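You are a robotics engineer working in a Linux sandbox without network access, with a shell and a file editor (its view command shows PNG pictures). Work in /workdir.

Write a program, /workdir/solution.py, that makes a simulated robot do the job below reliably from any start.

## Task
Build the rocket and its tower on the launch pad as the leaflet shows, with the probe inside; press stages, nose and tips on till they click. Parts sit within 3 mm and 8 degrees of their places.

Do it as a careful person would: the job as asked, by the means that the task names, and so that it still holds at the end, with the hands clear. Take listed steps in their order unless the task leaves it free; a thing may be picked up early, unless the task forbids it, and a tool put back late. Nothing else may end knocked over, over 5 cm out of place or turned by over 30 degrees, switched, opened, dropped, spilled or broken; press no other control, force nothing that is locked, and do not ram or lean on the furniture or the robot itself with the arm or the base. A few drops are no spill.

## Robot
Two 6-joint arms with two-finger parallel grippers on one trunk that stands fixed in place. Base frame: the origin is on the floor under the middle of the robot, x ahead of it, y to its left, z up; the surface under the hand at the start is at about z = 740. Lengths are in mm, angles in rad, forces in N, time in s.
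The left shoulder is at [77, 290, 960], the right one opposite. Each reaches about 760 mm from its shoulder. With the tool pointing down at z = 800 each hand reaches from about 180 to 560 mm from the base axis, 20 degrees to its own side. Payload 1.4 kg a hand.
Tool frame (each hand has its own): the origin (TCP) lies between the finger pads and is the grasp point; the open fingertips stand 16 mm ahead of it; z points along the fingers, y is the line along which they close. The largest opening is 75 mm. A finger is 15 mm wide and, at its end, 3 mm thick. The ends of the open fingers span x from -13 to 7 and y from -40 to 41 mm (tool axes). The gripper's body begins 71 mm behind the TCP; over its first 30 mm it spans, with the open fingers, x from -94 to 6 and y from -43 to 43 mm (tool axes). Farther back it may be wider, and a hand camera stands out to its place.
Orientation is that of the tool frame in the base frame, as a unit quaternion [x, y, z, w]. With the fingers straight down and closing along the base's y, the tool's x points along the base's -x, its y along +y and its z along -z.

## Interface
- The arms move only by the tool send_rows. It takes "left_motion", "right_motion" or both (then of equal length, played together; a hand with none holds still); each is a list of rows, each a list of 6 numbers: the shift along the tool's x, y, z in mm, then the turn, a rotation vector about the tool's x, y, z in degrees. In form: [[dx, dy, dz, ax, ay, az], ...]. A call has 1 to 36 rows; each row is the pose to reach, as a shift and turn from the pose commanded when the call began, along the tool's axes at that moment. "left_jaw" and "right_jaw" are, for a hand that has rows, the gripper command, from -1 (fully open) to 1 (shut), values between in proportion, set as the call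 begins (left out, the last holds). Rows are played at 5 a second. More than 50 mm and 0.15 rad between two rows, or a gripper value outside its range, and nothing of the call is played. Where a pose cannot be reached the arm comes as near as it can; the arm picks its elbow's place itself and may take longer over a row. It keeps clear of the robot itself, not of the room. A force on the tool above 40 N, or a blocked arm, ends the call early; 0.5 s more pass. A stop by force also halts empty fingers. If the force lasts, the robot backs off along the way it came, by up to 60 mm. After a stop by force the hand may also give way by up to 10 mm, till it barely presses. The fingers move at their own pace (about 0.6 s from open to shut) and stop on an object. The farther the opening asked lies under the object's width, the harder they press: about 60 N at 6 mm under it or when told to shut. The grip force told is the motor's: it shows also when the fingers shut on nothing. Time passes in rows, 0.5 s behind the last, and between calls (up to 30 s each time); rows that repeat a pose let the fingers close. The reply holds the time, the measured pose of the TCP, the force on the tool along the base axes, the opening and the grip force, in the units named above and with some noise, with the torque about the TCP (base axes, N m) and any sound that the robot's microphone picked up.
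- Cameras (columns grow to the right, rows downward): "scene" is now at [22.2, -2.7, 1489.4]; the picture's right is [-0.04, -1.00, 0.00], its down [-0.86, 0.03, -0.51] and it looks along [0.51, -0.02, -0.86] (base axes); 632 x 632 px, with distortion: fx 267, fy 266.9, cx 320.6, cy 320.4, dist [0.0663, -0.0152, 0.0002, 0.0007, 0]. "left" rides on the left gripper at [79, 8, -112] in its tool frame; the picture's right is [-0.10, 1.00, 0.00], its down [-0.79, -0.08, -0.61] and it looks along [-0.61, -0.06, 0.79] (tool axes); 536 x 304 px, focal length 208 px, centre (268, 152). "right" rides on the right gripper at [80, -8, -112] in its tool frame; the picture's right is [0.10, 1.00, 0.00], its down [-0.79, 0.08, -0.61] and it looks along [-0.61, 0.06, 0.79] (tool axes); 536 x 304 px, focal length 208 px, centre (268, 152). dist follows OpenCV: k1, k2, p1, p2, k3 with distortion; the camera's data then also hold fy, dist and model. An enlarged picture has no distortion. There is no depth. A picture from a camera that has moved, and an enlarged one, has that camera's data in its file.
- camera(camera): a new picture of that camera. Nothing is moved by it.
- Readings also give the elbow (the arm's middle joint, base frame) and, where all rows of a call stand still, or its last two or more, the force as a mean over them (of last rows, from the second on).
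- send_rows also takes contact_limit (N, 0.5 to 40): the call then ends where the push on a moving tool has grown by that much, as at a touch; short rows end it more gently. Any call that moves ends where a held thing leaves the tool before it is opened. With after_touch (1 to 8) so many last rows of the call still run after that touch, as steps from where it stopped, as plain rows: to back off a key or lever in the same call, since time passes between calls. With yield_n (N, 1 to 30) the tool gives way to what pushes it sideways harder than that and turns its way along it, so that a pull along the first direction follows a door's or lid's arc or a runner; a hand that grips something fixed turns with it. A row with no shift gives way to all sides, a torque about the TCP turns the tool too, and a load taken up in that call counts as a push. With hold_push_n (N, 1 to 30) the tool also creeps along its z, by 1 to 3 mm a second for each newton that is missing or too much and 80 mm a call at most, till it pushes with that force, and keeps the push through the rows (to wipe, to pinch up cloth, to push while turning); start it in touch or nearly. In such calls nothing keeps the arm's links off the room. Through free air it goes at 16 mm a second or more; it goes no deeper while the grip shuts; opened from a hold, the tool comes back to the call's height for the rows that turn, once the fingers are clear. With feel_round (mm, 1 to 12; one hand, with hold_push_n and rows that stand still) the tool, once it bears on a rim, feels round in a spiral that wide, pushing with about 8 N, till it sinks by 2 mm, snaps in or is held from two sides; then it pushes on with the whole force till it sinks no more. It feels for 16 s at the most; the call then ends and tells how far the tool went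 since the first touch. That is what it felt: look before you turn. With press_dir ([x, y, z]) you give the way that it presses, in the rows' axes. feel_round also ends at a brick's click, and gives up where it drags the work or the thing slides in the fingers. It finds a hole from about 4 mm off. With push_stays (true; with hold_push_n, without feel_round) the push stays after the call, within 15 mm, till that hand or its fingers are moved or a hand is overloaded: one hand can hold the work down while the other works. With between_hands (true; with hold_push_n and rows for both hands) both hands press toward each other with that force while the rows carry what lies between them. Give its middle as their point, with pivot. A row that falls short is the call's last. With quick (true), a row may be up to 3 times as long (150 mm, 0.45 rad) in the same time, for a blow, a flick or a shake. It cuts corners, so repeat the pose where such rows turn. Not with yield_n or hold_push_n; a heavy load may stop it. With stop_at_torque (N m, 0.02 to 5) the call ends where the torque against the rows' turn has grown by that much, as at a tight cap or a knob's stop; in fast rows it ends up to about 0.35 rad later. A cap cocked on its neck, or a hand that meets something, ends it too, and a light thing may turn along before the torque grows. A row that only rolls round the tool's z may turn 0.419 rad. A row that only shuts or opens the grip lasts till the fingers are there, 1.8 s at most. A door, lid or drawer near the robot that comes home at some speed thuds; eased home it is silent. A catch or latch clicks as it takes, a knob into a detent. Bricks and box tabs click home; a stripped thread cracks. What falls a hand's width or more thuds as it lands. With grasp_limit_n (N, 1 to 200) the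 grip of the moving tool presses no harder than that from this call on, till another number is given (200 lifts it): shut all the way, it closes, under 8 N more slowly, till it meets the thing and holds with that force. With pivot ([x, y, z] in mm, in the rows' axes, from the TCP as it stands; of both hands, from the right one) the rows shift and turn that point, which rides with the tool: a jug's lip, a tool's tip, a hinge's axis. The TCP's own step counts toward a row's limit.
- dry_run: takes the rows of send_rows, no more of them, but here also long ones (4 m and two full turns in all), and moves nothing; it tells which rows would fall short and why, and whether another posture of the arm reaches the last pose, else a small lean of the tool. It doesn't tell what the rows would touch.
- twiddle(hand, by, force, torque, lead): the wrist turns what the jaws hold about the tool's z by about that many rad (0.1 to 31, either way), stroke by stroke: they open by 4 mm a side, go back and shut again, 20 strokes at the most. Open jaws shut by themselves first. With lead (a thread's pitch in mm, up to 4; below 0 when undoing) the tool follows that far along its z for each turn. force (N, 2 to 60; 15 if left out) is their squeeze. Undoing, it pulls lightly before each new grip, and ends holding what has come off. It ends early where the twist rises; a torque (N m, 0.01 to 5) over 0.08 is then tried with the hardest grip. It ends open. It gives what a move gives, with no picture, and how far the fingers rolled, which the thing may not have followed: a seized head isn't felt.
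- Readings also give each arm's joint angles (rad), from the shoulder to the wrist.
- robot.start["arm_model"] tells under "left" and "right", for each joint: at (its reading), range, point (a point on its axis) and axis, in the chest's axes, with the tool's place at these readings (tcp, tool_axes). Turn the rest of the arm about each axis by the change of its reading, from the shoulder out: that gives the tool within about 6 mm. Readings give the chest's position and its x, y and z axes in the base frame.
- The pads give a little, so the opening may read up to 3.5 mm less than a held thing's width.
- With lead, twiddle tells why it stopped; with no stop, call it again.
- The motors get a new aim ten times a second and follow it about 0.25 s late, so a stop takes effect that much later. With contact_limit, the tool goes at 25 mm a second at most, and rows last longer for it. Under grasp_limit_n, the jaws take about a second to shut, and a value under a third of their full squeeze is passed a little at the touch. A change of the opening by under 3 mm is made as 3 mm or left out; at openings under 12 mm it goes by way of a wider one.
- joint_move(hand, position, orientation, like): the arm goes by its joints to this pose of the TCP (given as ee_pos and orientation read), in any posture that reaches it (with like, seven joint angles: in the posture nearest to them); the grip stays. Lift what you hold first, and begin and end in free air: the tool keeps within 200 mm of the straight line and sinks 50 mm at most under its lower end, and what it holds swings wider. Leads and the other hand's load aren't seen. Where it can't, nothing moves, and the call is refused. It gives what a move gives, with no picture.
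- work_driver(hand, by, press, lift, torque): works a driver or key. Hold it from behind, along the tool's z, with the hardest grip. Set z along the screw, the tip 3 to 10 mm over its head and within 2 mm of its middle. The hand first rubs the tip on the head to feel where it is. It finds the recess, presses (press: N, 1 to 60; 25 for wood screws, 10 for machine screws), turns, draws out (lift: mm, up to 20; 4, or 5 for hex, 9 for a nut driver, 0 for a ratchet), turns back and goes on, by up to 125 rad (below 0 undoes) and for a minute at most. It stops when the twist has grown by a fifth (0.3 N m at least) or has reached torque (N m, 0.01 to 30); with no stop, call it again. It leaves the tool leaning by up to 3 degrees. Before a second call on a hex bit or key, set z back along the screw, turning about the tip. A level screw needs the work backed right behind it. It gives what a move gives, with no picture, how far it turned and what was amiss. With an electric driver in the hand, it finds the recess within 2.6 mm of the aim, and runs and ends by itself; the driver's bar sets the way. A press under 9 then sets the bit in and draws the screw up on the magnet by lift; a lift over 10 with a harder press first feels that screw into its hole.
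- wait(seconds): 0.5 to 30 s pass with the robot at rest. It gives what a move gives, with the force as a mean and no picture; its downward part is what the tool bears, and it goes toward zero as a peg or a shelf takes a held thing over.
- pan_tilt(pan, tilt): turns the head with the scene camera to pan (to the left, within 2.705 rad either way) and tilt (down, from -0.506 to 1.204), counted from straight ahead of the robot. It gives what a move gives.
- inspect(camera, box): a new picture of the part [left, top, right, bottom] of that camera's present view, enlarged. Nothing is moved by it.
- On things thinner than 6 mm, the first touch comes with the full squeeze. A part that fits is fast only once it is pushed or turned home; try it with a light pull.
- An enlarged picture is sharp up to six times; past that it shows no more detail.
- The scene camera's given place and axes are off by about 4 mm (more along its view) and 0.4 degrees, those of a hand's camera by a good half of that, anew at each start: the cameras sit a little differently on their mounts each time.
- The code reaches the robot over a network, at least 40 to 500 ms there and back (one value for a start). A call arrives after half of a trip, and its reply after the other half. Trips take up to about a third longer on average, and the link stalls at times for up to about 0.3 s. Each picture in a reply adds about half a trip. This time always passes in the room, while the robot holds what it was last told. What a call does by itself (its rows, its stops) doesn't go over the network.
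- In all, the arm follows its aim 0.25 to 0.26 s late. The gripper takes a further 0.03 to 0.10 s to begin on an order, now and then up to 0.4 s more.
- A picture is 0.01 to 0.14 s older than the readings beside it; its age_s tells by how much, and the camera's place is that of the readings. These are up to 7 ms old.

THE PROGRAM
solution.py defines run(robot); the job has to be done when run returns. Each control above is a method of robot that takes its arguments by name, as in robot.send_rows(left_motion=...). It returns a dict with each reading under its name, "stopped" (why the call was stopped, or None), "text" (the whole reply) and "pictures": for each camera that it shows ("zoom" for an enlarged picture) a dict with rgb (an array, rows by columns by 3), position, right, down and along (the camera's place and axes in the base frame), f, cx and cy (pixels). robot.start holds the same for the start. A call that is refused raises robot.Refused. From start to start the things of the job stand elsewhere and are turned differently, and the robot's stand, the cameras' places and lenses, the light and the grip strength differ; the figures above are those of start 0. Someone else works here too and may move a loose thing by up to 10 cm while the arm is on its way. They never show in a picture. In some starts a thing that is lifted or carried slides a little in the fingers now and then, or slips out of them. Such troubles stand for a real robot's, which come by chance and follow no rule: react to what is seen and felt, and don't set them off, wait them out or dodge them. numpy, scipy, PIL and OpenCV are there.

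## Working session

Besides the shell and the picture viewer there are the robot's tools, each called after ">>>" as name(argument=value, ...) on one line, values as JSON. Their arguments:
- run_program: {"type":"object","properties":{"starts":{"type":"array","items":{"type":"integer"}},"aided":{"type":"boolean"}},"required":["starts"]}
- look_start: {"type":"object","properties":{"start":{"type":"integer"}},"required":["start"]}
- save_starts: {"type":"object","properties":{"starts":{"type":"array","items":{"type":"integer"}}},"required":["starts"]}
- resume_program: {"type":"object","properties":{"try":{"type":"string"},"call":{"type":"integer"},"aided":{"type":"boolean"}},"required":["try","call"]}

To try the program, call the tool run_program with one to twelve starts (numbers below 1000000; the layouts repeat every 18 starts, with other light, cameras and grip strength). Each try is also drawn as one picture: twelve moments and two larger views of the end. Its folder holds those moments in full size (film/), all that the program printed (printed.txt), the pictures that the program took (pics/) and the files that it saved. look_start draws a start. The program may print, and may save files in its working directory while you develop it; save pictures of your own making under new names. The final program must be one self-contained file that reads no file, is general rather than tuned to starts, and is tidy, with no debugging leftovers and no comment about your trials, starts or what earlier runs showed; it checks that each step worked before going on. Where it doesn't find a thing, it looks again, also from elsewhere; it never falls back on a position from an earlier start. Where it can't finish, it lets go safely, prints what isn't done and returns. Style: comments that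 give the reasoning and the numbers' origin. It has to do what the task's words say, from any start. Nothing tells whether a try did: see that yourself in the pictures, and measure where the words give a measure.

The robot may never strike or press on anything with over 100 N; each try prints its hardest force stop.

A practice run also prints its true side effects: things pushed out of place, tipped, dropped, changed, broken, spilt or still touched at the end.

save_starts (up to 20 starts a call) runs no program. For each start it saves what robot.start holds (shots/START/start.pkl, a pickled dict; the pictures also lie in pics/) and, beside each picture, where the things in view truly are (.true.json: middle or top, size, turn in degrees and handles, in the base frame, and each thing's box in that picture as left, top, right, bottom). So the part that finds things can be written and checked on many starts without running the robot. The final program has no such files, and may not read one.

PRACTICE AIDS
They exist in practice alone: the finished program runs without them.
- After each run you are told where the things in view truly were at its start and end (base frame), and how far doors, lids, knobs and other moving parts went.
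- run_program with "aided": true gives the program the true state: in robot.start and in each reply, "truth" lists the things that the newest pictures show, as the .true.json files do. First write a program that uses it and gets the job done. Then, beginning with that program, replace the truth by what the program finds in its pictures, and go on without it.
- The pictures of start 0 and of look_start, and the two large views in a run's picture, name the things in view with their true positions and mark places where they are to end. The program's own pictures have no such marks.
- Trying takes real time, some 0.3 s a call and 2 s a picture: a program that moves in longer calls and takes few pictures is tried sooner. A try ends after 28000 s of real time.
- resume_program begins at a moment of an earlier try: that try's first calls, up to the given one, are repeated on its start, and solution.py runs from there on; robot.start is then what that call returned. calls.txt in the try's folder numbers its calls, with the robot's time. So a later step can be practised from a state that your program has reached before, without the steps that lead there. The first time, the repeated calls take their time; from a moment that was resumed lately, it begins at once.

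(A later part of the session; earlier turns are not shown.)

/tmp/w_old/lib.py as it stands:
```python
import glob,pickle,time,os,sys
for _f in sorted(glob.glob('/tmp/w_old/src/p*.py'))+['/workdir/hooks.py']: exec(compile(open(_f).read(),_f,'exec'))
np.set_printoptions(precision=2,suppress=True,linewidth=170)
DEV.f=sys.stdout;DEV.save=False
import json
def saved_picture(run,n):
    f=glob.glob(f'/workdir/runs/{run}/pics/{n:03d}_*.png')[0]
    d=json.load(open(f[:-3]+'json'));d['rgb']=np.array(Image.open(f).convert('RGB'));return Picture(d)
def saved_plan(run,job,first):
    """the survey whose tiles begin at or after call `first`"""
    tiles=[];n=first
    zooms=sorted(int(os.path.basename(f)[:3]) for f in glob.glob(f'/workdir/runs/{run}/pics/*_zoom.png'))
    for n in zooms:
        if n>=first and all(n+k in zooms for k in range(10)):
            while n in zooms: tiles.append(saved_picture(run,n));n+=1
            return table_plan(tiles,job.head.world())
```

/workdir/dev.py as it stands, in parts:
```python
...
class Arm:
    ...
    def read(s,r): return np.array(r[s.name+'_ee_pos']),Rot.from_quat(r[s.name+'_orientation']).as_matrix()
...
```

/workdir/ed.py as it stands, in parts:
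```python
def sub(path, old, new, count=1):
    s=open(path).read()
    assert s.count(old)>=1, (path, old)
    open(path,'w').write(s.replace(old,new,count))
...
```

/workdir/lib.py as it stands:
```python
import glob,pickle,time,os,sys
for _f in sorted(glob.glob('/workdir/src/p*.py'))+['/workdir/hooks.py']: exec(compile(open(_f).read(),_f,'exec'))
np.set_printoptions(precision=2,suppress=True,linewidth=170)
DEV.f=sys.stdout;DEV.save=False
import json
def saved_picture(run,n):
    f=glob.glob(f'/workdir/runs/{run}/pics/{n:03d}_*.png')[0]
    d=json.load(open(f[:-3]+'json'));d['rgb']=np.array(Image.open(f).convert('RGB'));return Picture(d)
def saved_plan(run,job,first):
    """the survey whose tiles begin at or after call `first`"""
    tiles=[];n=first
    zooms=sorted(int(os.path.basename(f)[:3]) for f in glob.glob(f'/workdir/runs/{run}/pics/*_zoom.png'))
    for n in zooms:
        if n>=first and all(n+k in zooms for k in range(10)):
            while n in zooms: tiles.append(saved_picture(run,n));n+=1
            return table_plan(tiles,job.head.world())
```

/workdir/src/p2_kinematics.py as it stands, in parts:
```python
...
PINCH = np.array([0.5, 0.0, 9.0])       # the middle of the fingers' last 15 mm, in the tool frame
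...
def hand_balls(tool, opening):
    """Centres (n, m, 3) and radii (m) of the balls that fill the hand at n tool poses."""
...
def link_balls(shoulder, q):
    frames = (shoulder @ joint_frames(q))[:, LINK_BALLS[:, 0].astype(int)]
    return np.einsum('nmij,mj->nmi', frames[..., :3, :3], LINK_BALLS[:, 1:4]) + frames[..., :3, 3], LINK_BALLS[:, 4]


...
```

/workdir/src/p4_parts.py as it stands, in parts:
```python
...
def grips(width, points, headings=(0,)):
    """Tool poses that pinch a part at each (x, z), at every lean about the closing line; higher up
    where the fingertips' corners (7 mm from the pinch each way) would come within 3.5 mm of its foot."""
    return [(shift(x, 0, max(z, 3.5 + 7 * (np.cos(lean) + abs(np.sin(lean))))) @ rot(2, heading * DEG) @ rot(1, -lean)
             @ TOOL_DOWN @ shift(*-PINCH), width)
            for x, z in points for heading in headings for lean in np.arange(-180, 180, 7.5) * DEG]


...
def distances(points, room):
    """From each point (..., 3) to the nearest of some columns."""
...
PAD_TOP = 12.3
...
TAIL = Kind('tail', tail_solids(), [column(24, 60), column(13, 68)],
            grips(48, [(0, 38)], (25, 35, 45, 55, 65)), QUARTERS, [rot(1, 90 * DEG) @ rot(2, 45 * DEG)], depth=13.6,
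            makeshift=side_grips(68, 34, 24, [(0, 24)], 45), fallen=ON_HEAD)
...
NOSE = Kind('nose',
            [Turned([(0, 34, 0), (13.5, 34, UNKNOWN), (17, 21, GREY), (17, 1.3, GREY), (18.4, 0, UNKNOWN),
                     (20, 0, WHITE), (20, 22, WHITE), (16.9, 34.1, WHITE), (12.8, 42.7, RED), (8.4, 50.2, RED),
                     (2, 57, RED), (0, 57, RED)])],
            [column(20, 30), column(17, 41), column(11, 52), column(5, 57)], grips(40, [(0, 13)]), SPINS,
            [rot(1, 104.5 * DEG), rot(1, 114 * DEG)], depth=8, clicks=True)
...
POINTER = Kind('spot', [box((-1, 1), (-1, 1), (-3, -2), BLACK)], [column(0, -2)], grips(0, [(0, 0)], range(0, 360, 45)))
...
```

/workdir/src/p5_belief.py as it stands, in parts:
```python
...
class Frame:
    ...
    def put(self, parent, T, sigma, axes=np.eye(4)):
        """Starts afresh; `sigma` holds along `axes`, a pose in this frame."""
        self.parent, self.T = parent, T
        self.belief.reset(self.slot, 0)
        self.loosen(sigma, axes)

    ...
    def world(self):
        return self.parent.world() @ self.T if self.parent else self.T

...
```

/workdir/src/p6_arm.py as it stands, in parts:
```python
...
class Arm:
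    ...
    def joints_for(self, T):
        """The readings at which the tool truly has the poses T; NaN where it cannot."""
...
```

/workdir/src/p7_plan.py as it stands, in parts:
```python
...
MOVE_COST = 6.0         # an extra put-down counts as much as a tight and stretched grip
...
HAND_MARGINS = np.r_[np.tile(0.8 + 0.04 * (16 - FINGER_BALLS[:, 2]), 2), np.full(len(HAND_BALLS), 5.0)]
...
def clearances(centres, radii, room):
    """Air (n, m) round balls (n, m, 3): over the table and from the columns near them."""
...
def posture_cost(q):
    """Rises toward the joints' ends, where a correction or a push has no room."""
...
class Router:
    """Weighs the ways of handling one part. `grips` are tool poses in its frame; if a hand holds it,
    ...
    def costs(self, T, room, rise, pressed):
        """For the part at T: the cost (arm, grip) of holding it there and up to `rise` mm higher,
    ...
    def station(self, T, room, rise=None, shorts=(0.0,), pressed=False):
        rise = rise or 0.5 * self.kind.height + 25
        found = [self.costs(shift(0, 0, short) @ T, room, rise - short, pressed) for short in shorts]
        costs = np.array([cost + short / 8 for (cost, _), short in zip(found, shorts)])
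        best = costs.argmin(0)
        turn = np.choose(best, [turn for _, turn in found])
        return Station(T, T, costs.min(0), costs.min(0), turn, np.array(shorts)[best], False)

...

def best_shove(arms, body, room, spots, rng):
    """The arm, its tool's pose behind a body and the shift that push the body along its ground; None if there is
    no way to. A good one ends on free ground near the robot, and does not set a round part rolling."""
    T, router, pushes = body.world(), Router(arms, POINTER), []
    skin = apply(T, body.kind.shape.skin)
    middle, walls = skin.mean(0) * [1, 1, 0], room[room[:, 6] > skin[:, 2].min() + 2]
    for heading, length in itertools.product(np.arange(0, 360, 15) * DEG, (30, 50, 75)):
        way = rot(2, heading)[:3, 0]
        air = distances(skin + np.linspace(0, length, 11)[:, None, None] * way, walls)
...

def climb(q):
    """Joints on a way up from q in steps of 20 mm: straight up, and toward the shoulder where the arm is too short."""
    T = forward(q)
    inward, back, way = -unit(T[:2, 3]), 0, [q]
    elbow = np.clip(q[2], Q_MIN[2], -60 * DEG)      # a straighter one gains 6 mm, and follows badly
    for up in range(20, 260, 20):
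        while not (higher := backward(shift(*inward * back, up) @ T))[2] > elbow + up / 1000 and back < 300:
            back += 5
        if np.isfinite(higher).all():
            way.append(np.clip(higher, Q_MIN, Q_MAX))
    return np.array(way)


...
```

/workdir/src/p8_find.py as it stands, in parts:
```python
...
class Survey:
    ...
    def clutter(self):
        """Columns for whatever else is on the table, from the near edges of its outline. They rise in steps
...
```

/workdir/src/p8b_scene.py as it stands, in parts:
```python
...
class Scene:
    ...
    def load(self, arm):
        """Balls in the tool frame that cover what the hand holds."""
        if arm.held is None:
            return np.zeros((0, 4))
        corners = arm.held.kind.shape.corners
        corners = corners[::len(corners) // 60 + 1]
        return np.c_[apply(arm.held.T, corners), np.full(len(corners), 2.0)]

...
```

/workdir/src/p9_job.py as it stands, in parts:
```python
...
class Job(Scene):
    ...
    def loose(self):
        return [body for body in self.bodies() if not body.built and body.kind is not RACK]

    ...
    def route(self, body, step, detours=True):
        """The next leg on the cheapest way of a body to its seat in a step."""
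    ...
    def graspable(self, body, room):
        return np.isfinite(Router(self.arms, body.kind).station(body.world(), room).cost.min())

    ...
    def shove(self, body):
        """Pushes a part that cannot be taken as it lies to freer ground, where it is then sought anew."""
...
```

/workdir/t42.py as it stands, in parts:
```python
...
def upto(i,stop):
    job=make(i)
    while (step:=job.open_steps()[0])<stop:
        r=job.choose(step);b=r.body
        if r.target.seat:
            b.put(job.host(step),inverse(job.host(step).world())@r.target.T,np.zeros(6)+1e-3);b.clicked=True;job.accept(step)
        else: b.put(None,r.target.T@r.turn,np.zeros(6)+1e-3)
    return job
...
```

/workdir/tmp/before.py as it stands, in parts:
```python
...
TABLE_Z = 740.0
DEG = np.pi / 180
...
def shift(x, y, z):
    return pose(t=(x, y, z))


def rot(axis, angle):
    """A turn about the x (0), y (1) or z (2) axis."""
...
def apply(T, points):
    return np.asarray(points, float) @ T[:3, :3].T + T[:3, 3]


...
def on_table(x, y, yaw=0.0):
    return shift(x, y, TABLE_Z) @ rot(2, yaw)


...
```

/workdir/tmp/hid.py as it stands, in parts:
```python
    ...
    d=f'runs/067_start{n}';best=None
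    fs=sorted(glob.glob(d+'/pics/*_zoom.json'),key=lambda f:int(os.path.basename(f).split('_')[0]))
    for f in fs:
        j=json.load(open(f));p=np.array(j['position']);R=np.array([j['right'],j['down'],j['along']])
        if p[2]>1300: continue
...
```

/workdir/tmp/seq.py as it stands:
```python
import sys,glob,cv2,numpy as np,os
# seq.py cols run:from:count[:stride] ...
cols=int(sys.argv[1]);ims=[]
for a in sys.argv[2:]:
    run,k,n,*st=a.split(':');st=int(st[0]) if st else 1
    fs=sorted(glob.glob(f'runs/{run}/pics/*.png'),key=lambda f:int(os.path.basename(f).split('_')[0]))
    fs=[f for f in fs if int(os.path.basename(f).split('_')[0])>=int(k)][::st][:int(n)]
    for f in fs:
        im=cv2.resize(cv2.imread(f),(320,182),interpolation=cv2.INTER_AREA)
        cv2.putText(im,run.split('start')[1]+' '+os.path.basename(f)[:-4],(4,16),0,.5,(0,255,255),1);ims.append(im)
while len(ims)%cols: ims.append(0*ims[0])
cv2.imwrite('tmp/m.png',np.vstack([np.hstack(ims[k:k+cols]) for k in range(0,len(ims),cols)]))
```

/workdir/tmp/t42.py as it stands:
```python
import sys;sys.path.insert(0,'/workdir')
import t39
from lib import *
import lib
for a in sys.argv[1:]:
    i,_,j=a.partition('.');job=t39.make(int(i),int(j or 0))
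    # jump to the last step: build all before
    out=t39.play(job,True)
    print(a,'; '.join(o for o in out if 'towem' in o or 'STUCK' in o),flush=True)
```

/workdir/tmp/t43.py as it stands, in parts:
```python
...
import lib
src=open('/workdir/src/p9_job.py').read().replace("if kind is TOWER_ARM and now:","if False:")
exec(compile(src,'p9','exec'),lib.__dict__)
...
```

View /workdir/tmp/m.png

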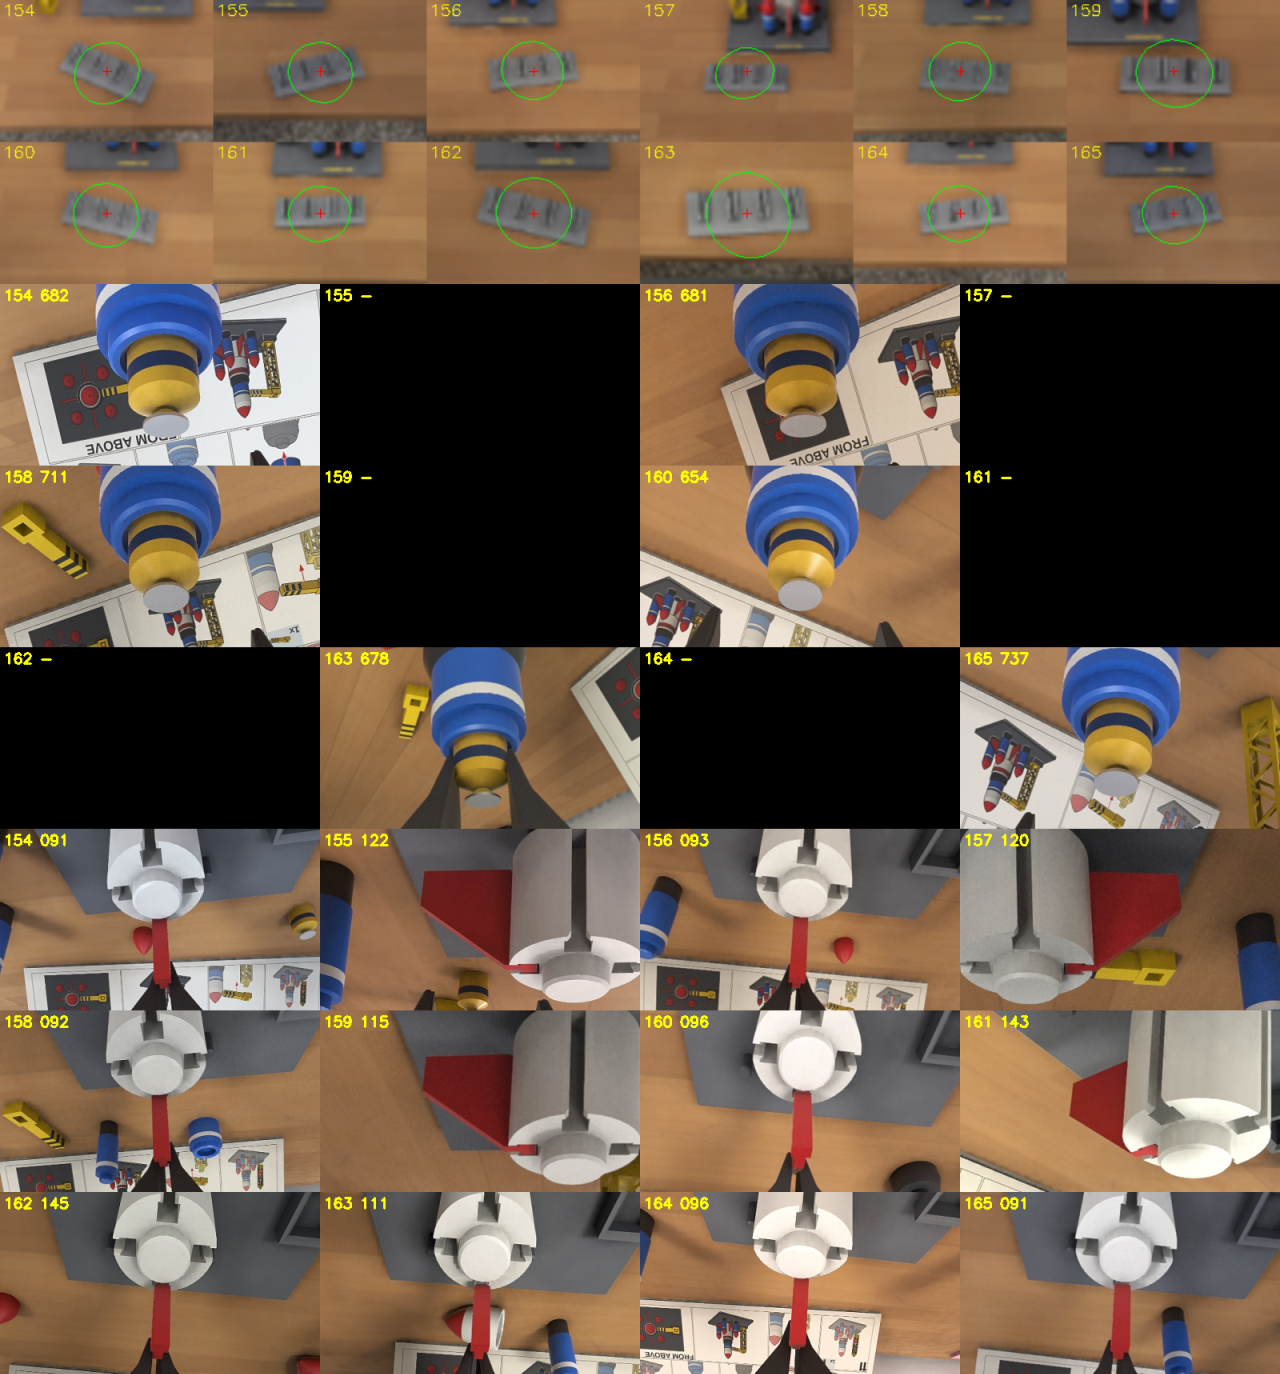

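```bash
cd /workdir && cat > tmp/probe.py <<'E'
import sys,glob,cv2,numpy as np,os,json
pre=sys.argv[1];ims=[]
for a in sys.argv[2:]:
    n,x,y=map(int,a.split(','));d=f'runs/{pre}_start{n}';found=[]
    fs=sorted(glob.glob(d+'/pics/*_zoom.json'),key=lambda f:int(os.path.basename(f).split('_')[0]))
    for f in fs[len(fs)//2:]:
        j=json.load(open(f));p=np.array(j['position']);R=np.array([j['right'],j['down'],j['along']])
        v=R@(np.array([x,y,926.])-p)
        if p[2]>1300 or v[2]<=0 or np.linalg.norm(v)>300: continue
        im=cv2.imread(f[:-4]+'png');h,w=im.shape[:2];u=(np.array([j['cx'],j['cy']])+j['f']*v[:2]/v[2])
        if not(0<u[0]<w and 0<u[1]<h): continue
        hsv=cv2.cvtColor(im,cv2.COLOR_BGR2HSV).astype(int)
        gold=((hsv[...,0]>17)&(hsv[...,0]<30)&(hsv[...,1]>150)&(hsv[...,2]>50)).mean()
        blue=((hsv[...,0]>100)&(hsv[...,0]<125)&(hsv[...,1]>120)).mean()
        k=int(os.path.basename(f).split('_')[0])
        if gold>.01 and blue>.04 and (not found or k-found[-1][0]<8): found.append((k,f))
    f=found[-1][1] if found else None
    im=cv2.resize(cv2.imread(f[:-4]+'png'),(300,170),interpolation=cv2.INTER_AREA) if f else np.zeros((170,300,3),'u1')
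    cv2.putText(im,f'{n} {found[-1][0] if f else "-"}',(4,20),0,.6,(0,255,255),2);ims.append(im)
while len(ims)%4: ims.append(0*ims[0])
cv2.imwrite('tmp/probe.png',np.vstack([np.hstack(ims[k:k+4]) for k in range(0,len(ims),4)]))
E
python3 tmp/probe.py 067 155,561,-19 157,560,31 159,560,-19 161,561,31 162,510,-69 164,560,-19
python3 - <<'E'
import glob,os,json,cv2,numpy as np
fs=sorted(glob.glob('runs/067_start154/pics/*.json'),key=lambda f:int(os.path.basename(f).split('_')[0]))
ims=[]
for f in fs:
    k=int(os.path.basename(f).split('_')[0]);j=json.load(open(f))
    if k>=690 and j['position'][2]<1300:
        im=cv2.resize(cv2.imread(f[:-4]+'png'),(300,170),interpolation=cv2.INTER_AREA);cv2.putText(im,os.path.basename(f)[:-5],(4,16),0,.5,(0,255,255),1);ims.append(im)
print(len(ims));ims=ims[-24:]
while len(ims)%4: ims.append(0*ims[0])
cv2.imwrite('tmp/m.png',np.vstack([cv2.imread('tmp/probe.png')]+[np.hstack(ims[k:k+4]) for k in range(0,len(ims),4)]))
E
```

```text
22
```

View /workdir/tmp/m.png

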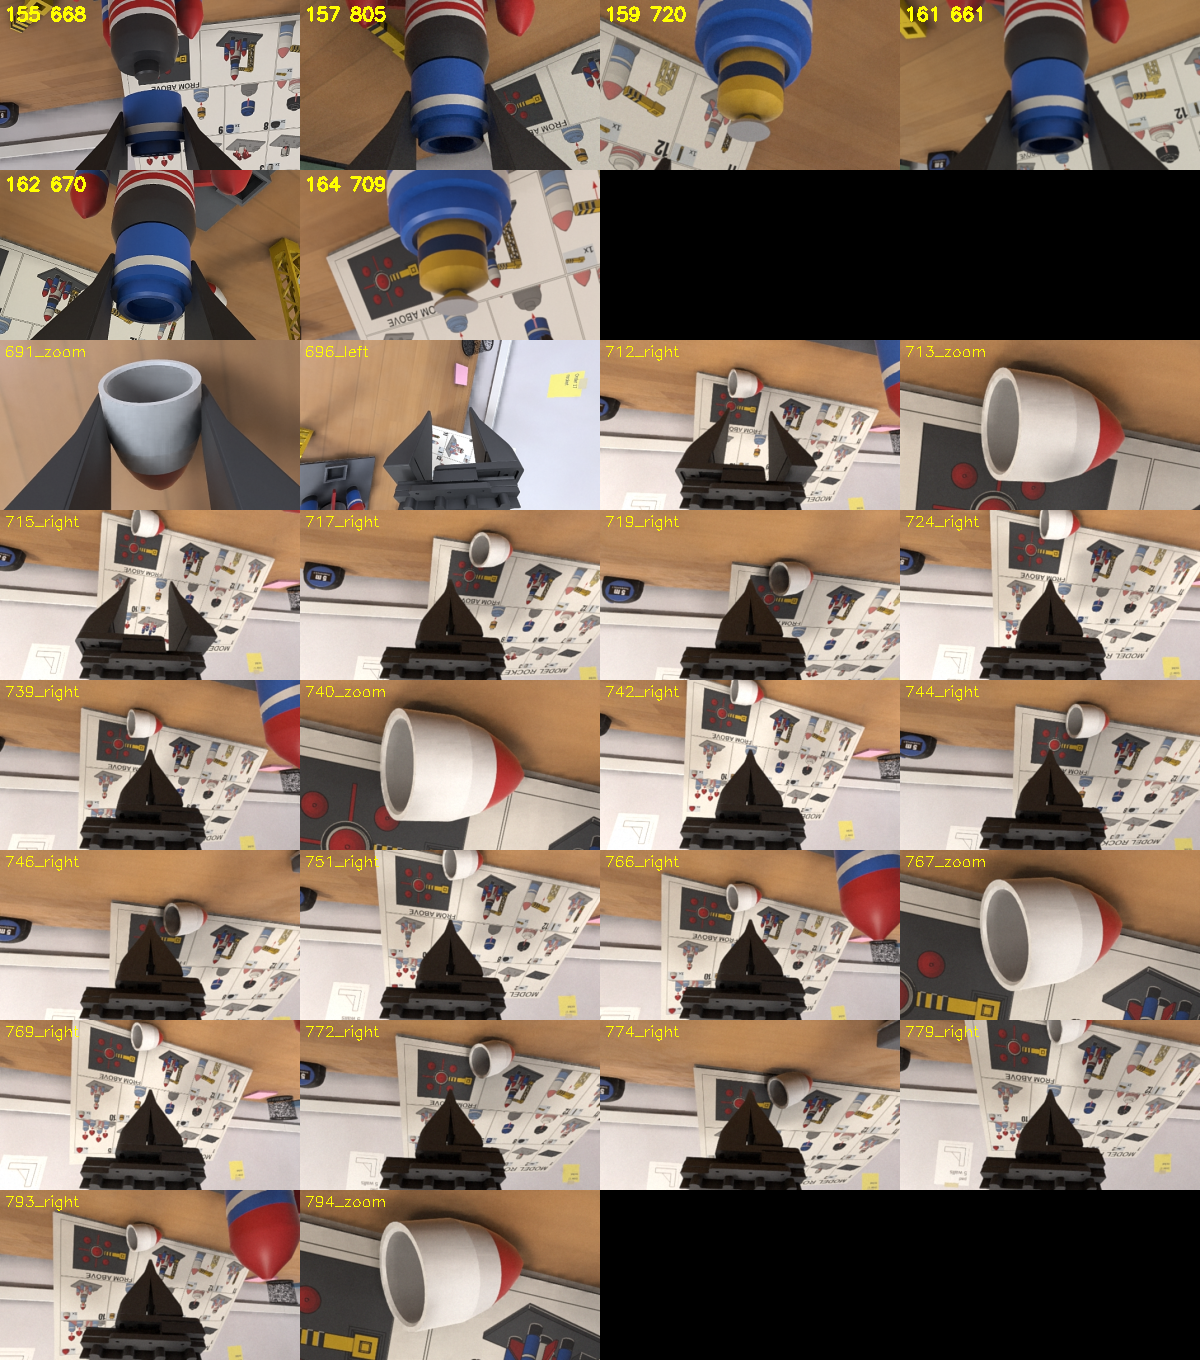

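```bash
cd /workdir && python3 tmp/seq.py 6 067_start155:700:6:6 067_start157:815:6:7 067_start161:672:6:7 067_start162:682:6:7; python3 -c "
import cv2;im=cv2.imread('tmp/m.png');cv2.imwrite('tmp/m.png',cv2.resize(im,None,fx=.7,fy=.7,interpolation=cv2.INTER_AREA))"
python3 - <<'E'
import json,numpy as np
for k,rim,tip in((713,(103,88),(223,97)),(740,(100,85),(223,92)),(767,(108,85),(218,80)),(794,(104,85),(222,78))):
    j=json.load(open(f'runs/067_start154/pics/{k}_zoom.json'));R=np.array([j['right'],j['down'],j['along']]);p=np.array(j['position']);o=[]
    for u,z in((rim,765),(tip,750.6)):
        d=R.T@np.r_[(np.array(u)*536/300-[j['cx'],j['cy']])/j['f'],1];o.append((p+d*(z-p[2])/d[2]).round())
    print(k,o)
E
cat t39.py; cat body_drop.py | head -50; cat resume.sh; sed -n 1,94p src/p4_parts.py
```

```text
713 [array([ 671., -108.,  765.]), array([692., -53., 751.])]
740 [array([673., -89., 765.]), array([690., -34., 751.])]
767 [array([685., -62., 765.]), array([694., -12., 751.])]
794 [array([687., -54., 765.]), array([692.,  -1., 751.])]
"""Plays Job.choose on the saved layouts without a robot."""
from lib import *
def make(i,jitter=0):
    F,C,spots=pickle.load(open(f'tiles/found{i}.pkl','rb'));st=pickle.load(open(f'shots/{i}/start.pkl','rb'))
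    job=Job(type('R',(),dict(start=st)));job.clutter,job.spots=C,spots;rng=np.random.default_rng(jitter)
    for n,T in F:
        b=next(b for b in job.stock if b.lost and b.kind.name==n)
        b.T=on_table(*T[:2,3],yaw_of(T)) if n=='tower arm' else T;b.lost=False
    if jitter:
        for a in job.arms: a.errors[0]=rng.normal(size=6)*np.array([1,1,1,2,2,2])*DEG
    return job
def lean(tool): return round(np.degrees(np.arctan2(-tool[2,0],-tool[2,2])))
def play(job,verbose=False):
    out=[];n=0
    while (steps:=job.open_steps()) and n<40:
        step=steps[0];r=job.choose(step);n+=1
        if r is None or np.isinf(r.cost): out.append('STUCK '+STEPS[step][0].name);break
        b=r.body;t0=b.world()@r.grip;T=r.target.T@r.turn;t1=T@r.grip
        txt='%d:%s %.0f%s%d>%d%s'%(step,b.kind.name[:4]+b.kind.name[-1],r.cost,r.arm.name[0].upper(),lean(t0),lean(t1),'' if r.target.seat else '@%d,%d'%tuple(T[:2,3]))+(' s%d'%r.short if r.short>12 else '')+('' if r.sound else '*')
        if r.target.seat:
            b.put(job.host(step),inverse(job.host(step).world())@r.target.T,np.zeros(6)+1e-3);b.clicked=True
            if not job.accept(step): txt+='(wrong)'
        else: b.put(None,T,np.zeros(6)+1e-3)
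        if verbose or r.cost>7 or not r.target.seat or r.short>12 or (b.kind.clicks and lean(t1)>46): out.append(txt)
    return out
if __name__=='__main__':
    for a in sys.argv[1:]:
        i,_,j=a.partition('.');t=time.time();out=play(make(int(i),int(j or 0)));print(a,'%.0fs'%(time.time()-t),'; '.join(out),flush=True)
def run(robot):
    job=Job(Spy(robot))
    rng=np.random.default_rng(int(robot.start['left_ee_pos'][0]*10)+int(robot.start['right_ee_pos'][1]*10)%97+SEED)
    send=Arm.send;dropped=[]
    def sender(arm,aims,**options):
        import inspect
        body=arm.held
        if body and len(aims)>14 and inspect.stack()[2].function=='move' and body not in dropped and len(dropped)<MOST and rng.random()<CHANCE.get(body.kind.name,CHANCE['*']):
            dropped.append(body);k=int(rng.integers(3,6))
            send(arm,aims[:k]);DEV.log('== DROP',body.kind.name,body.world()[:3,3],'call',DEV.calls)
            send(arm,aims[k:k+3],**arm.jaw(arm.opening+10))
            arm.aim,arm.in_step=arm.q,False;arm.resync();arm.slipped=True
            raise Mishap('dropped')
        return send(arm,aims,**options)
    Arm.send=sender
    try:
        job.work();job.finish()
    except Exception:
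        DEV.log(traceback.format_exc());raise
    DEV.log('end',DEV.clock())
SEED=1;MOST=5;CHANCE={'*':.25,'fin':.25,'tail':.3}
#!/bin/bash
# resume.sh RUN CALL : builds a solution.py that goes on from that checkpoint
cat > tmp/body_resume.py <<F
def run(robot):
    job=DEV.restore('/workdir/runs/$1/ck/$2.pkl',Spy(robot))
    try:
        job.complete();job.finish()
    except Exception:
        DEV.log(traceback.format_exc());raise
    DEV.log('end',DEV.clock())
F
./mk2.sh tmp/body_resume.py
# ---------------------------------------------------------------------------
# The parts. Sizes are read off enlarged pictures; each frame has its origin under the part
# as it stands in the rocket, and z up.
# ---------------------------------------------------------------------------

SPINS = [rot(2, a * DEG) for a in range(0, 360, 10)]


def grips(width, points, headings=(0,)):
    """Tool poses that pinch a part at each (x, z), at every lean about the closing line; higher up
    where the fingertips' corners (7 mm from the pinch each way) would come within 3.5 mm of its foot."""
    return [(shift(x, 0, max(z, 3.5 + 7 * (np.cos(lean) + abs(np.sin(lean))))) @ rot(2, heading * DEG) @ rot(1, -lean)
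             @ TOOL_DOWN @ shift(*-PINCH), width)
            for x, z in points for heading in headings for lean in np.arange(-180, 180, 7.5) * DEG]


def side_grips(width, z, ground, points, most, headings=(0, 180)):
    """The same for a part that lies on its side, its axis `ground` mm over the table: they pinch it at
    the level z and at each (x, height over the table), and lean by `most` degrees at most."""
    return [(shift(0, ground * side, z) @ rot(0, 90 * side * DEG) @ G, width) for side in (1, -1)
            for G, _ in grips(width, points, headings) if -G[2, 2] > np.cos((most + 1) * DEG)]


def by_ends(G):
    return abs(G[2, 1]) > 0.5


def column(radius, top, x=0.0, y=0.0, half=(0.0, 0.0)):
    """An upright rounded box that a part fills: what the hand has to keep out of."""
    return (x, y, *half, radius, top)


def distances(points, room):
    """From each point (..., 3) to the nearest of some columns."""
    x, y, yaw, half_x, half_y, radius, top = room.astype(np.float32).T
    px, py, pz = np.moveaxis(points.astype(np.float32), -1, 0)[..., None]
    dx, dy, c, s = px - x, py - y, np.cos(yaw), np.sin(yaw)
    a, b = np.maximum(np.abs(c * dx + s * dy) - half_x, 0), np.maximum(np.abs(c * dy - s * dx) - half_y, 0)
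    a, b = np.maximum(np.sqrt(a * a + b * b) - radius, 0), np.maximum(pz - top, 0)
    return np.sqrt((a * a + b * b).min(-1, initial=1e8))


def stud(radius, z0, z1, colour):
    return [(radius, z0, colour), (radius, z1 - 1, colour), (radius - 1, z1, colour), (0, z1, colour)]


class Kind:
    """One sort of thing. `alike` are the turns after which it is the same; `lying` are its
    poses at rest on its side, and `fallen` those that only a fall leaves. `depth` is how far it slides
    into its seat. `makeshift` holds are good enough to bring it nearer, but not to fit it."""

    def __init__(self, name, solids, columns, holds=(), alike=(np.eye(4),), lying=(), depth=0.0, clicks=False,
                 makeshift=(), fallen=()):
        self.name, self.shape, self.columns = name, Shape(solids), np.array(columns, float)
        holds = [(G, width, sound) for group, sound in ((holds, True), (makeshift, False))
                 for G, width in group if by_ends(G) or self.fits_in_hand(G, width)]
        self.grips, self.widths, self.sound = (np.array([hold[k] for hold in holds]) for k in range(3))
        self.alike, self.round = np.array(alike), alike is SPINS
        self.depth, self.clicks = depth, clicks
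        self.height = self.shape.corners[:, 2].max()
        self.rests = [np.eye(4)] + [self.resting(R) for R in lying]
        self.rests_after_fall = self.rests + [self.resting(R) for R in fallen]

    def resting(self, R):
        return shift(*-apply(R, self.shape.centre)[:2], -apply(R, self.shape.corners)[:, 2].min()) @ R

    def teeter(self):
        """For a round part: the pose on its rim from which it just drops onto its foot, and the pose that it then has.
        It is tilted by 7 degrees less than would bring its middle over the rim."""
        rim = self.columns[0, 4]
        tilt = rot(1, np.arctan2(rim, self.height / 2) - 7 * DEG)
        return self.resting(tilt), self.resting(tilt) @ shift(rim, 0, 0) @ inverse(tilt) @ shift(-rim, 0, 0)

    def yaws(self, rest):
        """The turns on the table, 15 degrees apart, that differ for one way to rest."""
        return np.arange(0, 360 // len(self.alike) if abs(rest[2, 2]) > 0.99 else 360, 15) * DEG

    def fits_in_hand(self, G, width):
        """Do only the fingers' inner faces touch the part?"""
        centres, radii = hand_balls(G[None], width + 1)
        gaps = distances(centres[0], self.room(np.eye(4))) - radii
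        return ((gaps > np.where(np.arange(len(radii)) < 2 * len(FINGER_BALLS), 0, 5))
                | (centres[0, :, 2] < -radii - 5)).all()

    def nearest(self, T, goal):
        """T, turned by that one of the like turns which brings it nearest to `goal`."""
        return T @ self.alike[np.trace((inverse(goal) @ T @ self.alike)[:, :3, :3], axis1=1, axis2=2).argmax()]

    def room(self, T):
        """The columns that it fills at a pose, as (x, y, yaw, half length, half width, radius, top)."""
        if T[2, 2] > 0.97:
            c = self.columns
            return np.c_[apply(T, c[:, [0, 1, 5]])[:, :2], np.full(len(c), yaw_of(T)), c[:, 2:5], c[:, 5] + T[2, 3]]
        heading = np.arctan2(T[1, 2], T[0, 2])
```

View /workdir/tmp/m.png

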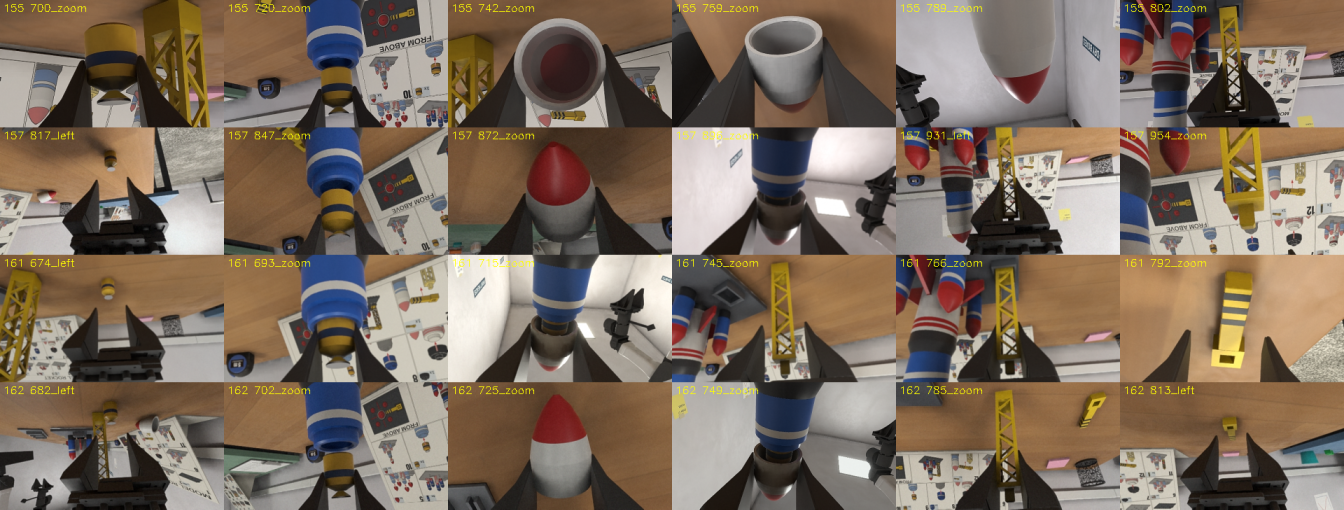

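```bash
cd /workdir && cat > t51.py <<'E'
from t42 import *
job=upto(10,17)
nose=[b for b in job.loose() if b.kind is NOSE][0]
print(job.pad.world()[:3,3],job.clutter.round())
pickle.dump(job,open('tmp/j10.pkl','wb')) if 0 else None
R=Rotation.random(150000,1).as_matrix();R=R[(R[:,2,2]<-.2)&(np.abs(R[:,2,1])<.8)]
for x,y,yaw in((681,-82,69),(681,-63,73),(689,-30,84)):
    T=on_table(x,y,yaw*DEG)@NOSE.rests[1];nose.put(None,T,np.zeros(6)+1e-3);nose.fallen=True
    room=job.room(nose);print('nose',T[:3,3],T[:3,2],job.route(nose,17).cost)
    for name,point,width,test in(('across',(0,0,13),40,lambda Y:np.abs(Y@T[:3,2])<.1),('across25',(0,0,13),40,lambda Y:np.abs(Y@T[:3,2])<.45),('ends',(0,0,28.5),57,lambda Y:np.abs(Y@T[:3,2])>.985),('ends25',(0,0,28.5),57,lambda Y:np.abs(Y@T[:3,2])>.9)):
        Rs=R[test(R[:,:,1])]
        tools=np.tile(np.eye(4),(len(Rs),1,1));tools[:,:3,:3]=Rs;tools[:,:3,3]=apply(T,point);tools=tools@shift(*-PINCH)
        for arm in job.arms:
            q=arm.joints_for(tools)
            with np.errstate(invalid='ignore'): c=posture_cost(q)
            ok=np.isfinite(c)
            if not ok.any(): print(name,arm.name,'no reach');continue
            ce,ra=hand_balls(tools[ok],np.full(ok.sum(),width+10.));air=clearances(ce,ra+HAND_MARGINS,room).min(1)
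            la=clearances(*link_balls(arm.base,q[ok]),room).min(1)-12
            good=np.minimum(air,la);k=np.where(good>0,-c[ok],good-100).argmax()
            print(' ',name,arm.name,ok.sum(),(good>0).sum(),'air',air[k].round(1),la[k].round(),'cost',c[ok][k].round(1),'z',tools[ok][k][:3,2],'y',tools[ok][k][:3,1])
E
export OMP_NUM_THREADS=1; timeout 500 python3 t51.py 2>&1 | tail -45
```

```text
 [ 850.  448.    0.   16.   10.    0.  850.]
 [ 847.  466.    0.   16.   10.    0.  940.]
 [ 841.  456.   -1.   31.   10.    0.  785.]
 [ 853.  458.   -1.   31.   10.    0.  850.]
 [ 870.  462.   -1.   31.   10.    0.  940.]
 [ 834.  488.   -2.    5.   10.    0.  785.]
 [ 846.  488.   -2.    5.   10.    0.  850.]
 [ 864.  488.   -2.    5.   10.    0.  940.]
 [ 866.  575.    0.    4.   10.    0.  785.]
 [ 866.  587.    0.    4.   10.    0.  850.]
 [ 865.  577.   -1.    6.   10.    0.  785.]
 [ 873.  585.   -1.    6.   10.    0.  850.]
 [ 858.  588.   -1.   11.   10.    0.  785.]
 [ 869.  593.   -1.   11.   10.    0.  850.]
 [ 855.  603.   -2.   10.   10.    0.  785.]
 [ 867.  602.   -2.   10.   10.    0.  850.]
 [ 859.  615.   -2.    9.   10.    0.  785.]
 [ 869.  609.   -2.    9.   10.    0.  850.]]
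nose [ 671.11 -107.76  764.9 ] [ 0.35  0.9  -0.25] inf
  across left 32 0 air -18.3 -35.0 cost 9.2 z [ 0.62 -0.59 -0.51] y [-0.6   0.06 -0.8 ]
  across right 654 0 air -4.0 3.0 cost 0.6 z [ 0.71 -0.07 -0.7 ] y [-0.69  0.08 -0.72]
  across25 left 190 0 air -6.7 -18.0 cost 6.7 z [ 0.81 -0.39 -0.44] y [0.56 0.27 0.78]
  across25 right 2806 0 air -3.8 39.0 cost 0.1 z [ 0.76  0.11 -0.64] y [-0.58  0.54 -0.61]
  ends left 59 0 air -47.5 -47.0 cost 0.7 z [ 0.91 -0.3  -0.29] y [ 0.28  0.95 -0.11]
  ends right 51 0 air -9.0 3.0 cost 1.8 z [ 0.78 -0.28 -0.56] y [ 0.21  0.96 -0.18]
  ends25 left 335 0 air -30.1 -28.0 cost 5.5 z [ 0.64 -0.68 -0.35] y [ 0.49  0.72 -0.5 ]
  ends25 right 349 0 air -0.3 50.0 cost 0.4 z [ 0.76 -0.02 -0.65] y [0.12 0.99 0.12]
nose [672.93 -89.39 764.9 ] [ 0.28  0.93 -0.25] inf
  across left 87 0 air -8.0 -21.0 cost 4.7 z [ 0.3  -0.87 -0.4 ] y [ 0.68 -0.1   0.73]
  across right 616 0 air -4.3 2.0 cost 0.5 z [ 0.7   0.03 -0.72] y [-0.72  0.03 -0.69]
  across25 left 354 0 air -17.7 -18.0 cost 9.0 z [ 0.9  -0.23 -0.38] y [0.44 0.53 0.72]
  across25 right 2570 0 air -3.7 58.0 cost 0.6 z [ 0.52  0.46 -0.72] y [-0.56 -0.45 -0.7 ]
  ends left 63 0 air -20.0 -41.0 cost 1.7 z [ 0.71 -0.52 -0.47] y [ 0.39  0.85 -0.36]
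  ends right 43 0 air -9.7 -6.0 cost 2.3 z [ 0.79 -0.24 -0.56] y [ 0.21  0.97 -0.11]
  ends25 left 416 0 air -20.0 -20.0 cost 2.8 z [ 0.67 -0.58 -0.46] y [ 0.26  0.76 -0.59]
  ends25 right 348 0 air -0.5 44.0 cost 0.9 z [ 0.73  0.   -0.68] y [0.11 0.98 0.13]
nose [686.12 -57.44 764.9 ] [ 0.1   0.96 -0.25] inf
  across left 121 0 air -6.3 -2.0 cost 4.8 z [ 0.37 -0.81 -0.46] y [0.79 0.01 0.61]
  across right 352 0 air -4.2 -3.0 cost 0.8 z [ 0.68  0.17 -0.72] y [-0.71 -0.13 -0.7 ]
  across25 left 523 0 air -6.3 -2.0 cost 4.8 z [ 0.37 -0.81 -0.46] y [0.79 0.01 0.61]
  across25 right 1758 0 air -3.9 43.0 cost 0.4 z [ 0.57  0.43 -0.7 ] y [-0.57 -0.41 -0.71]
  ends left 68 0 air -11.7 -23.0 cost 5.6 z [ 0.72 -0.38 -0.57] y [ 0.25  0.92 -0.3 ]
  ends right 40 0 air -17.8 -19.0 cost 1.6 z [ 0.85 -0.1  -0.52] y [ 0.06  0.99 -0.09]
  ends25 left 459 0 air -12.5 7.0 cost 7.8 z [ 0.65 -0.53 -0.54] y [ 0.13  0.78 -0.61]
  ends25 right 346 0 air -4.9 -3.0 cost 4.8 z [ 0.79  0.05 -0.61] y [-0.3   0.91 -0.3 ]
```

```bash
cd /workdir && cat > tmp/e.py <<'E'
s=open('src/p7_plan.py').read()
a=s.index("def best_shove(");b=s.index("def climb(")
s=s[:a]+'''def graspable(arms, kind, T, room):
    return np.isfinite(Router(arms, kind).station(T, room).cost.min())


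def shoves(body, room, spots, rng):
    """The ways to push a body along its ground, cheapest first: each as its cost, the point aimed at, the direction,
    the length and the body's pose after it. A good one ends on free ground near the robot, and does not set a round
    part rolling."""
    T, found = body.world(), []
    skin = apply(T, body.kind.shape.skin)
    middle, walls = skin.mean(0) * [1, 1, 0], room[room[:, 6] > skin[:, 2].min() + 2]
    for heading in np.arange(0, 360, 15) * DEG:
        way, left = rot(2, heading)[:3, :2].T
        across = (skin - middle) @ left
        rolling = (body.kind.round or body.kind is TAIL) * abs(np.cross(way, T[:3, 2])[2])
        # Pushed near its edge, a part turns about its middle by some 40 degrees before the finger slides off.
        levers = (0.7 * across.min(), 0.7 * across.max()) if body.kind.round else ()
        for lever, length in [(0, 30), (0, 50), (0, 75)] + [(lever, abs(lever) + 8) for lever in levers]:
            slide = length * (0.4 if lever else 1) * way
            air = distances(skin + np.linspace(0, 1, 11)[:, None, None] * slide, walls)
            jammed, end = (air == 0).sum(1), middle + slide
            if jammed.max() <= jammed[0] + 3 and np.linalg.norm((spots - end)[:, :2], axis=1).min() < 25:
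                cost = (length / 40 - min(air[-1].min(), 25) / 3 + np.linalg.norm(end[:2] - (400, 0)) / 50
                        + 3 * rolling + 2 * bool(lever) + 2 * rng.random())
                after = shift(*end) @ rot(2, -40 * DEG * np.sign(lever)) @ shift(*-middle) @ T
                found.append((cost, middle + lever * left, way, length, after))
    return sorted(found, key=lambda shove: shove[0])


def best_shove(arms, body, room, spots, rng):
    """The arm, its tool's pose behind a body and the shift of the best push; None if there is no way to push it.
    One after which the body still cannot be taken is a last resort."""
    T, router = body.world(), Router(arms, POINTER)
    skin = apply(T, body.kind.shape.skin)
    least, best = np.inf, None
    for cost, aim, way, length, after in shoves(body, room, spots, rng):
        if cost < least and not graspable(arms, body.kind, after, room):
            cost += 3 * MOVE_COST
        rear = ((skin - aim) @ way)[np.abs(np.cross(skin - aim, way)[:, 2]) < 10].min()
        for ground, gap in itertools.product((TABLE_Z, TABLE_Z + PAD_TOP), (14, 22)):
            if cost < least and ground < skin[:, 2].max() - 3:
                start, stroke = shift(*aim + (rear - gap) * way) @ shift(0, 0, ground), (length + gap - 7) * way
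                hands = [router.costs(start, np.vstack([room, body.kind.room(T)]), 50, False)[0]]
                hands += [router.costs(shift(*share * stroke) @ start, room, 0, False)[0] for share in (0.3, 0.65, 1)]
                total = cost + np.mean(hands, axis=0)
                if total.min() < least:
                    i, g = np.unravel_index(total.argmin(), total.shape)
                    # For a flat part the fingertips go down from 3.5 mm over the ground to 1.
                    down = 2.5 * (skin[:, 2].max() < ground + 10)
                    least, best = total.min(), (arms[i], shift(0, 0, -down) @ start @ POINTER.grips[g], stroke)
    return best


'''+s[b:]
open('src/p7_plan.py','w').write(s)
from ed import sub
sub('src/p9_job.py',"        return np.isfinite(Router(self.arms, body.kind).station(body.world(), room).cost.min())","        return graspable(self.arms, body.kind, body.world(), room)")
E
PYTHONPATH=. python3 tmp/e.py; cat lib.py | head -20; cat > t52.py <<'E'
from t42 import *
job=upto(10,17)
nose=[b for b in job.loose() if b.kind is NOSE][0];room=job.room(nose)
for x,y in((681,-82),(681,-63),(689,-30),(700,-80),(660,-80),(680,-130),(680,160)):
    print(x,y,''.join('#' if graspable(job.arms,NOSE,on_table(x,y,a*DEG)@NOSE.rests[1],room) else '.' for a in range(0,360,10)))
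for x,y,yaw in((681,-82,69),(681,-63,73),(689,-30,84),(681,-82,110),(681,-82,250),(681,-82,290)):
    T=on_table(x,y,yaw*DEG)@NOSE.rests[1];nose.put(None,T,np.zeros(6)+1e-3);nose.fallen=True
    t=time.time();w=best_shove(job.arms,nose,room,job.spots,job.rng)
    print(x,y,yaw,job.graspable(nose,room),w and (w[0].name,apply(w[1],PINCH).round(),w[1][:3,2],w[2].round()),round(time.time()-t))
E
export OMP_NUM_THREADS=1; timeout 500 python3 t52.py 2>&1 | tail -25; grep -n "def restore" -A25 hooks.py; sed -n 1,60p src/p6_arm.py | grep -n "start" 
```

```text
import glob,pickle,time,os,sys
for _f in sorted(glob.glob('/workdir/src/p*.py'))+['/workdir/hooks.py']: exec(compile(open(_f).read(),_f,'exec'))
np.set_printoptions(precision=2,suppress=True,linewidth=170)
DEV.f=sys.stdout;DEV.save=False
import json
def saved_picture(run,n):
    f=glob.glob(f'/workdir/runs/{run}/pics/{n:03d}_*.png')[0]
    d=json.load(open(f[:-3]+'json'));d['rgb']=np.array(Image.open(f).convert('RGB'));return Picture(d)
def saved_plan(run,job,first):
    """the survey whose tiles begin at or after call `first`"""
    tiles=[];n=first
    zooms=sorted(int(os.path.basename(f)[:3]) for f in glob.glob(f'/workdir/runs/{run}/pics/*_zoom.png'))
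    for n in zooms:
        if n>=first and all(n+k in zooms for k in range(10)):
            while n in zooms: tiles.append(saved_picture(run,n));n+=1
            return table_plan(tiles,job.head.world())
681 -82 ###................................#
681 -63 ####................................
689 -30 .##.................................
700 -80 ....................................
660 -80 ##########.......####.....#######.##
680 -130 ##................................##
680 160 ####################################
681 -82 69 False ('right', array([ 660., -131.,  766.]), array([ 0.71,  0.  , -0.71]), array([ 0., 41.,  0.])) 5
681 -63 73 False ('right', array([ 661., -113.,  766.]), array([ 0.71,  0.  , -0.71]), array([ 0., 40.,  0.])) 5
689 -30 84 False ('right', array([673., -83., 766.]), array([ 0.56,  0.56, -0.61]), array([ 0., 38.,  0.])) 5
681 -82 110 False ('right', array([ 670., -137.,  766.]), array([ 0.71,  0.  , -0.71]), array([ 0., 37.,  0.])) 4
681 -82 250 False ('right', array([ 670., -131.,  766.]), array([ 0.71,  0.  , -0.71]), array([ 0., 38.,  0.])) 4
681 -82 290 False None 5
21:    def restore(s,path,robot):
22-        G=globals()
23-        class U(pickle.Unpickler):
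24-            def persistent_load(u,k): return robot if k=='ROBOT' else G[k]
25-        if robot is not None: robot.n=s.calls=int(os.path.basename(path)[:-4])
26-        job=U(open(path,'rb')).load()
27-        for b in job.stock: b.__dict__.setdefault('misses',0);b.__dict__.setdefault('laid',0)
28-        for b in job.stock: b.__dict__.setdefault('fallen',b.lost or (b.kind is not NOSE and b.parent is None and b.world()[2,2]<.9))
29-        return job
30-    def force(s,arm): return s.last[arm.name+'_contact_force']
31-    def plan(s,plan,tiles):
32-        s.plans+=1
33-        if s.plans==1: pickle.dump([dict(rgb=t.rgb.astype('u1'),f=t.f,cx=t.centre[0]+.5,cy=t.centre[1]+.5,position=t.given[:3,3],right=t.given[:3,0],down=t.given[:3,1],along=t.given[:3,2]) for t in tiles],open('tiles.pkl','wb'))
34-    def observed(s,job,pic,camera,bodies):
35-        s.n+=1
36-        s.log('      pic',s.n,' '.join('%s:%d/%.2f/%.1f'%(b.kind.name[:4]+b.kind.name[-1],*b.last) for b in bodies if getattr(b,'last',(0,))[0]))
37-        truth=getattr(job.robot,'truth',None)
38-        if truth:
39-            for b in bodies[-1:]:
40-                if getattr(b,'last',(0,))[0] and len(bodies)<25:
41-                    c=apply(b.world(),b.kind.shape.centre)
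42-                    t=min(truth,key=lambda t:np.linalg.norm(c-t['centre']))
43-                    if np.linalg.norm(c-t['centre'])<15: s.log('      pic err',b.kind.name,c-t['centre'],'tilt',np.degrees(np.arccos(min(b.world()[2,2],1))),t['tilt'])
44-        if not s.save: return
45-        arm=camera.parent
46-        if arm and not np.abs(pic.turn-np.eye(4)).any():
57:        self.take_readings(robot.start)
58:        self.view = Picture(robot.start['pictures'][name])
```

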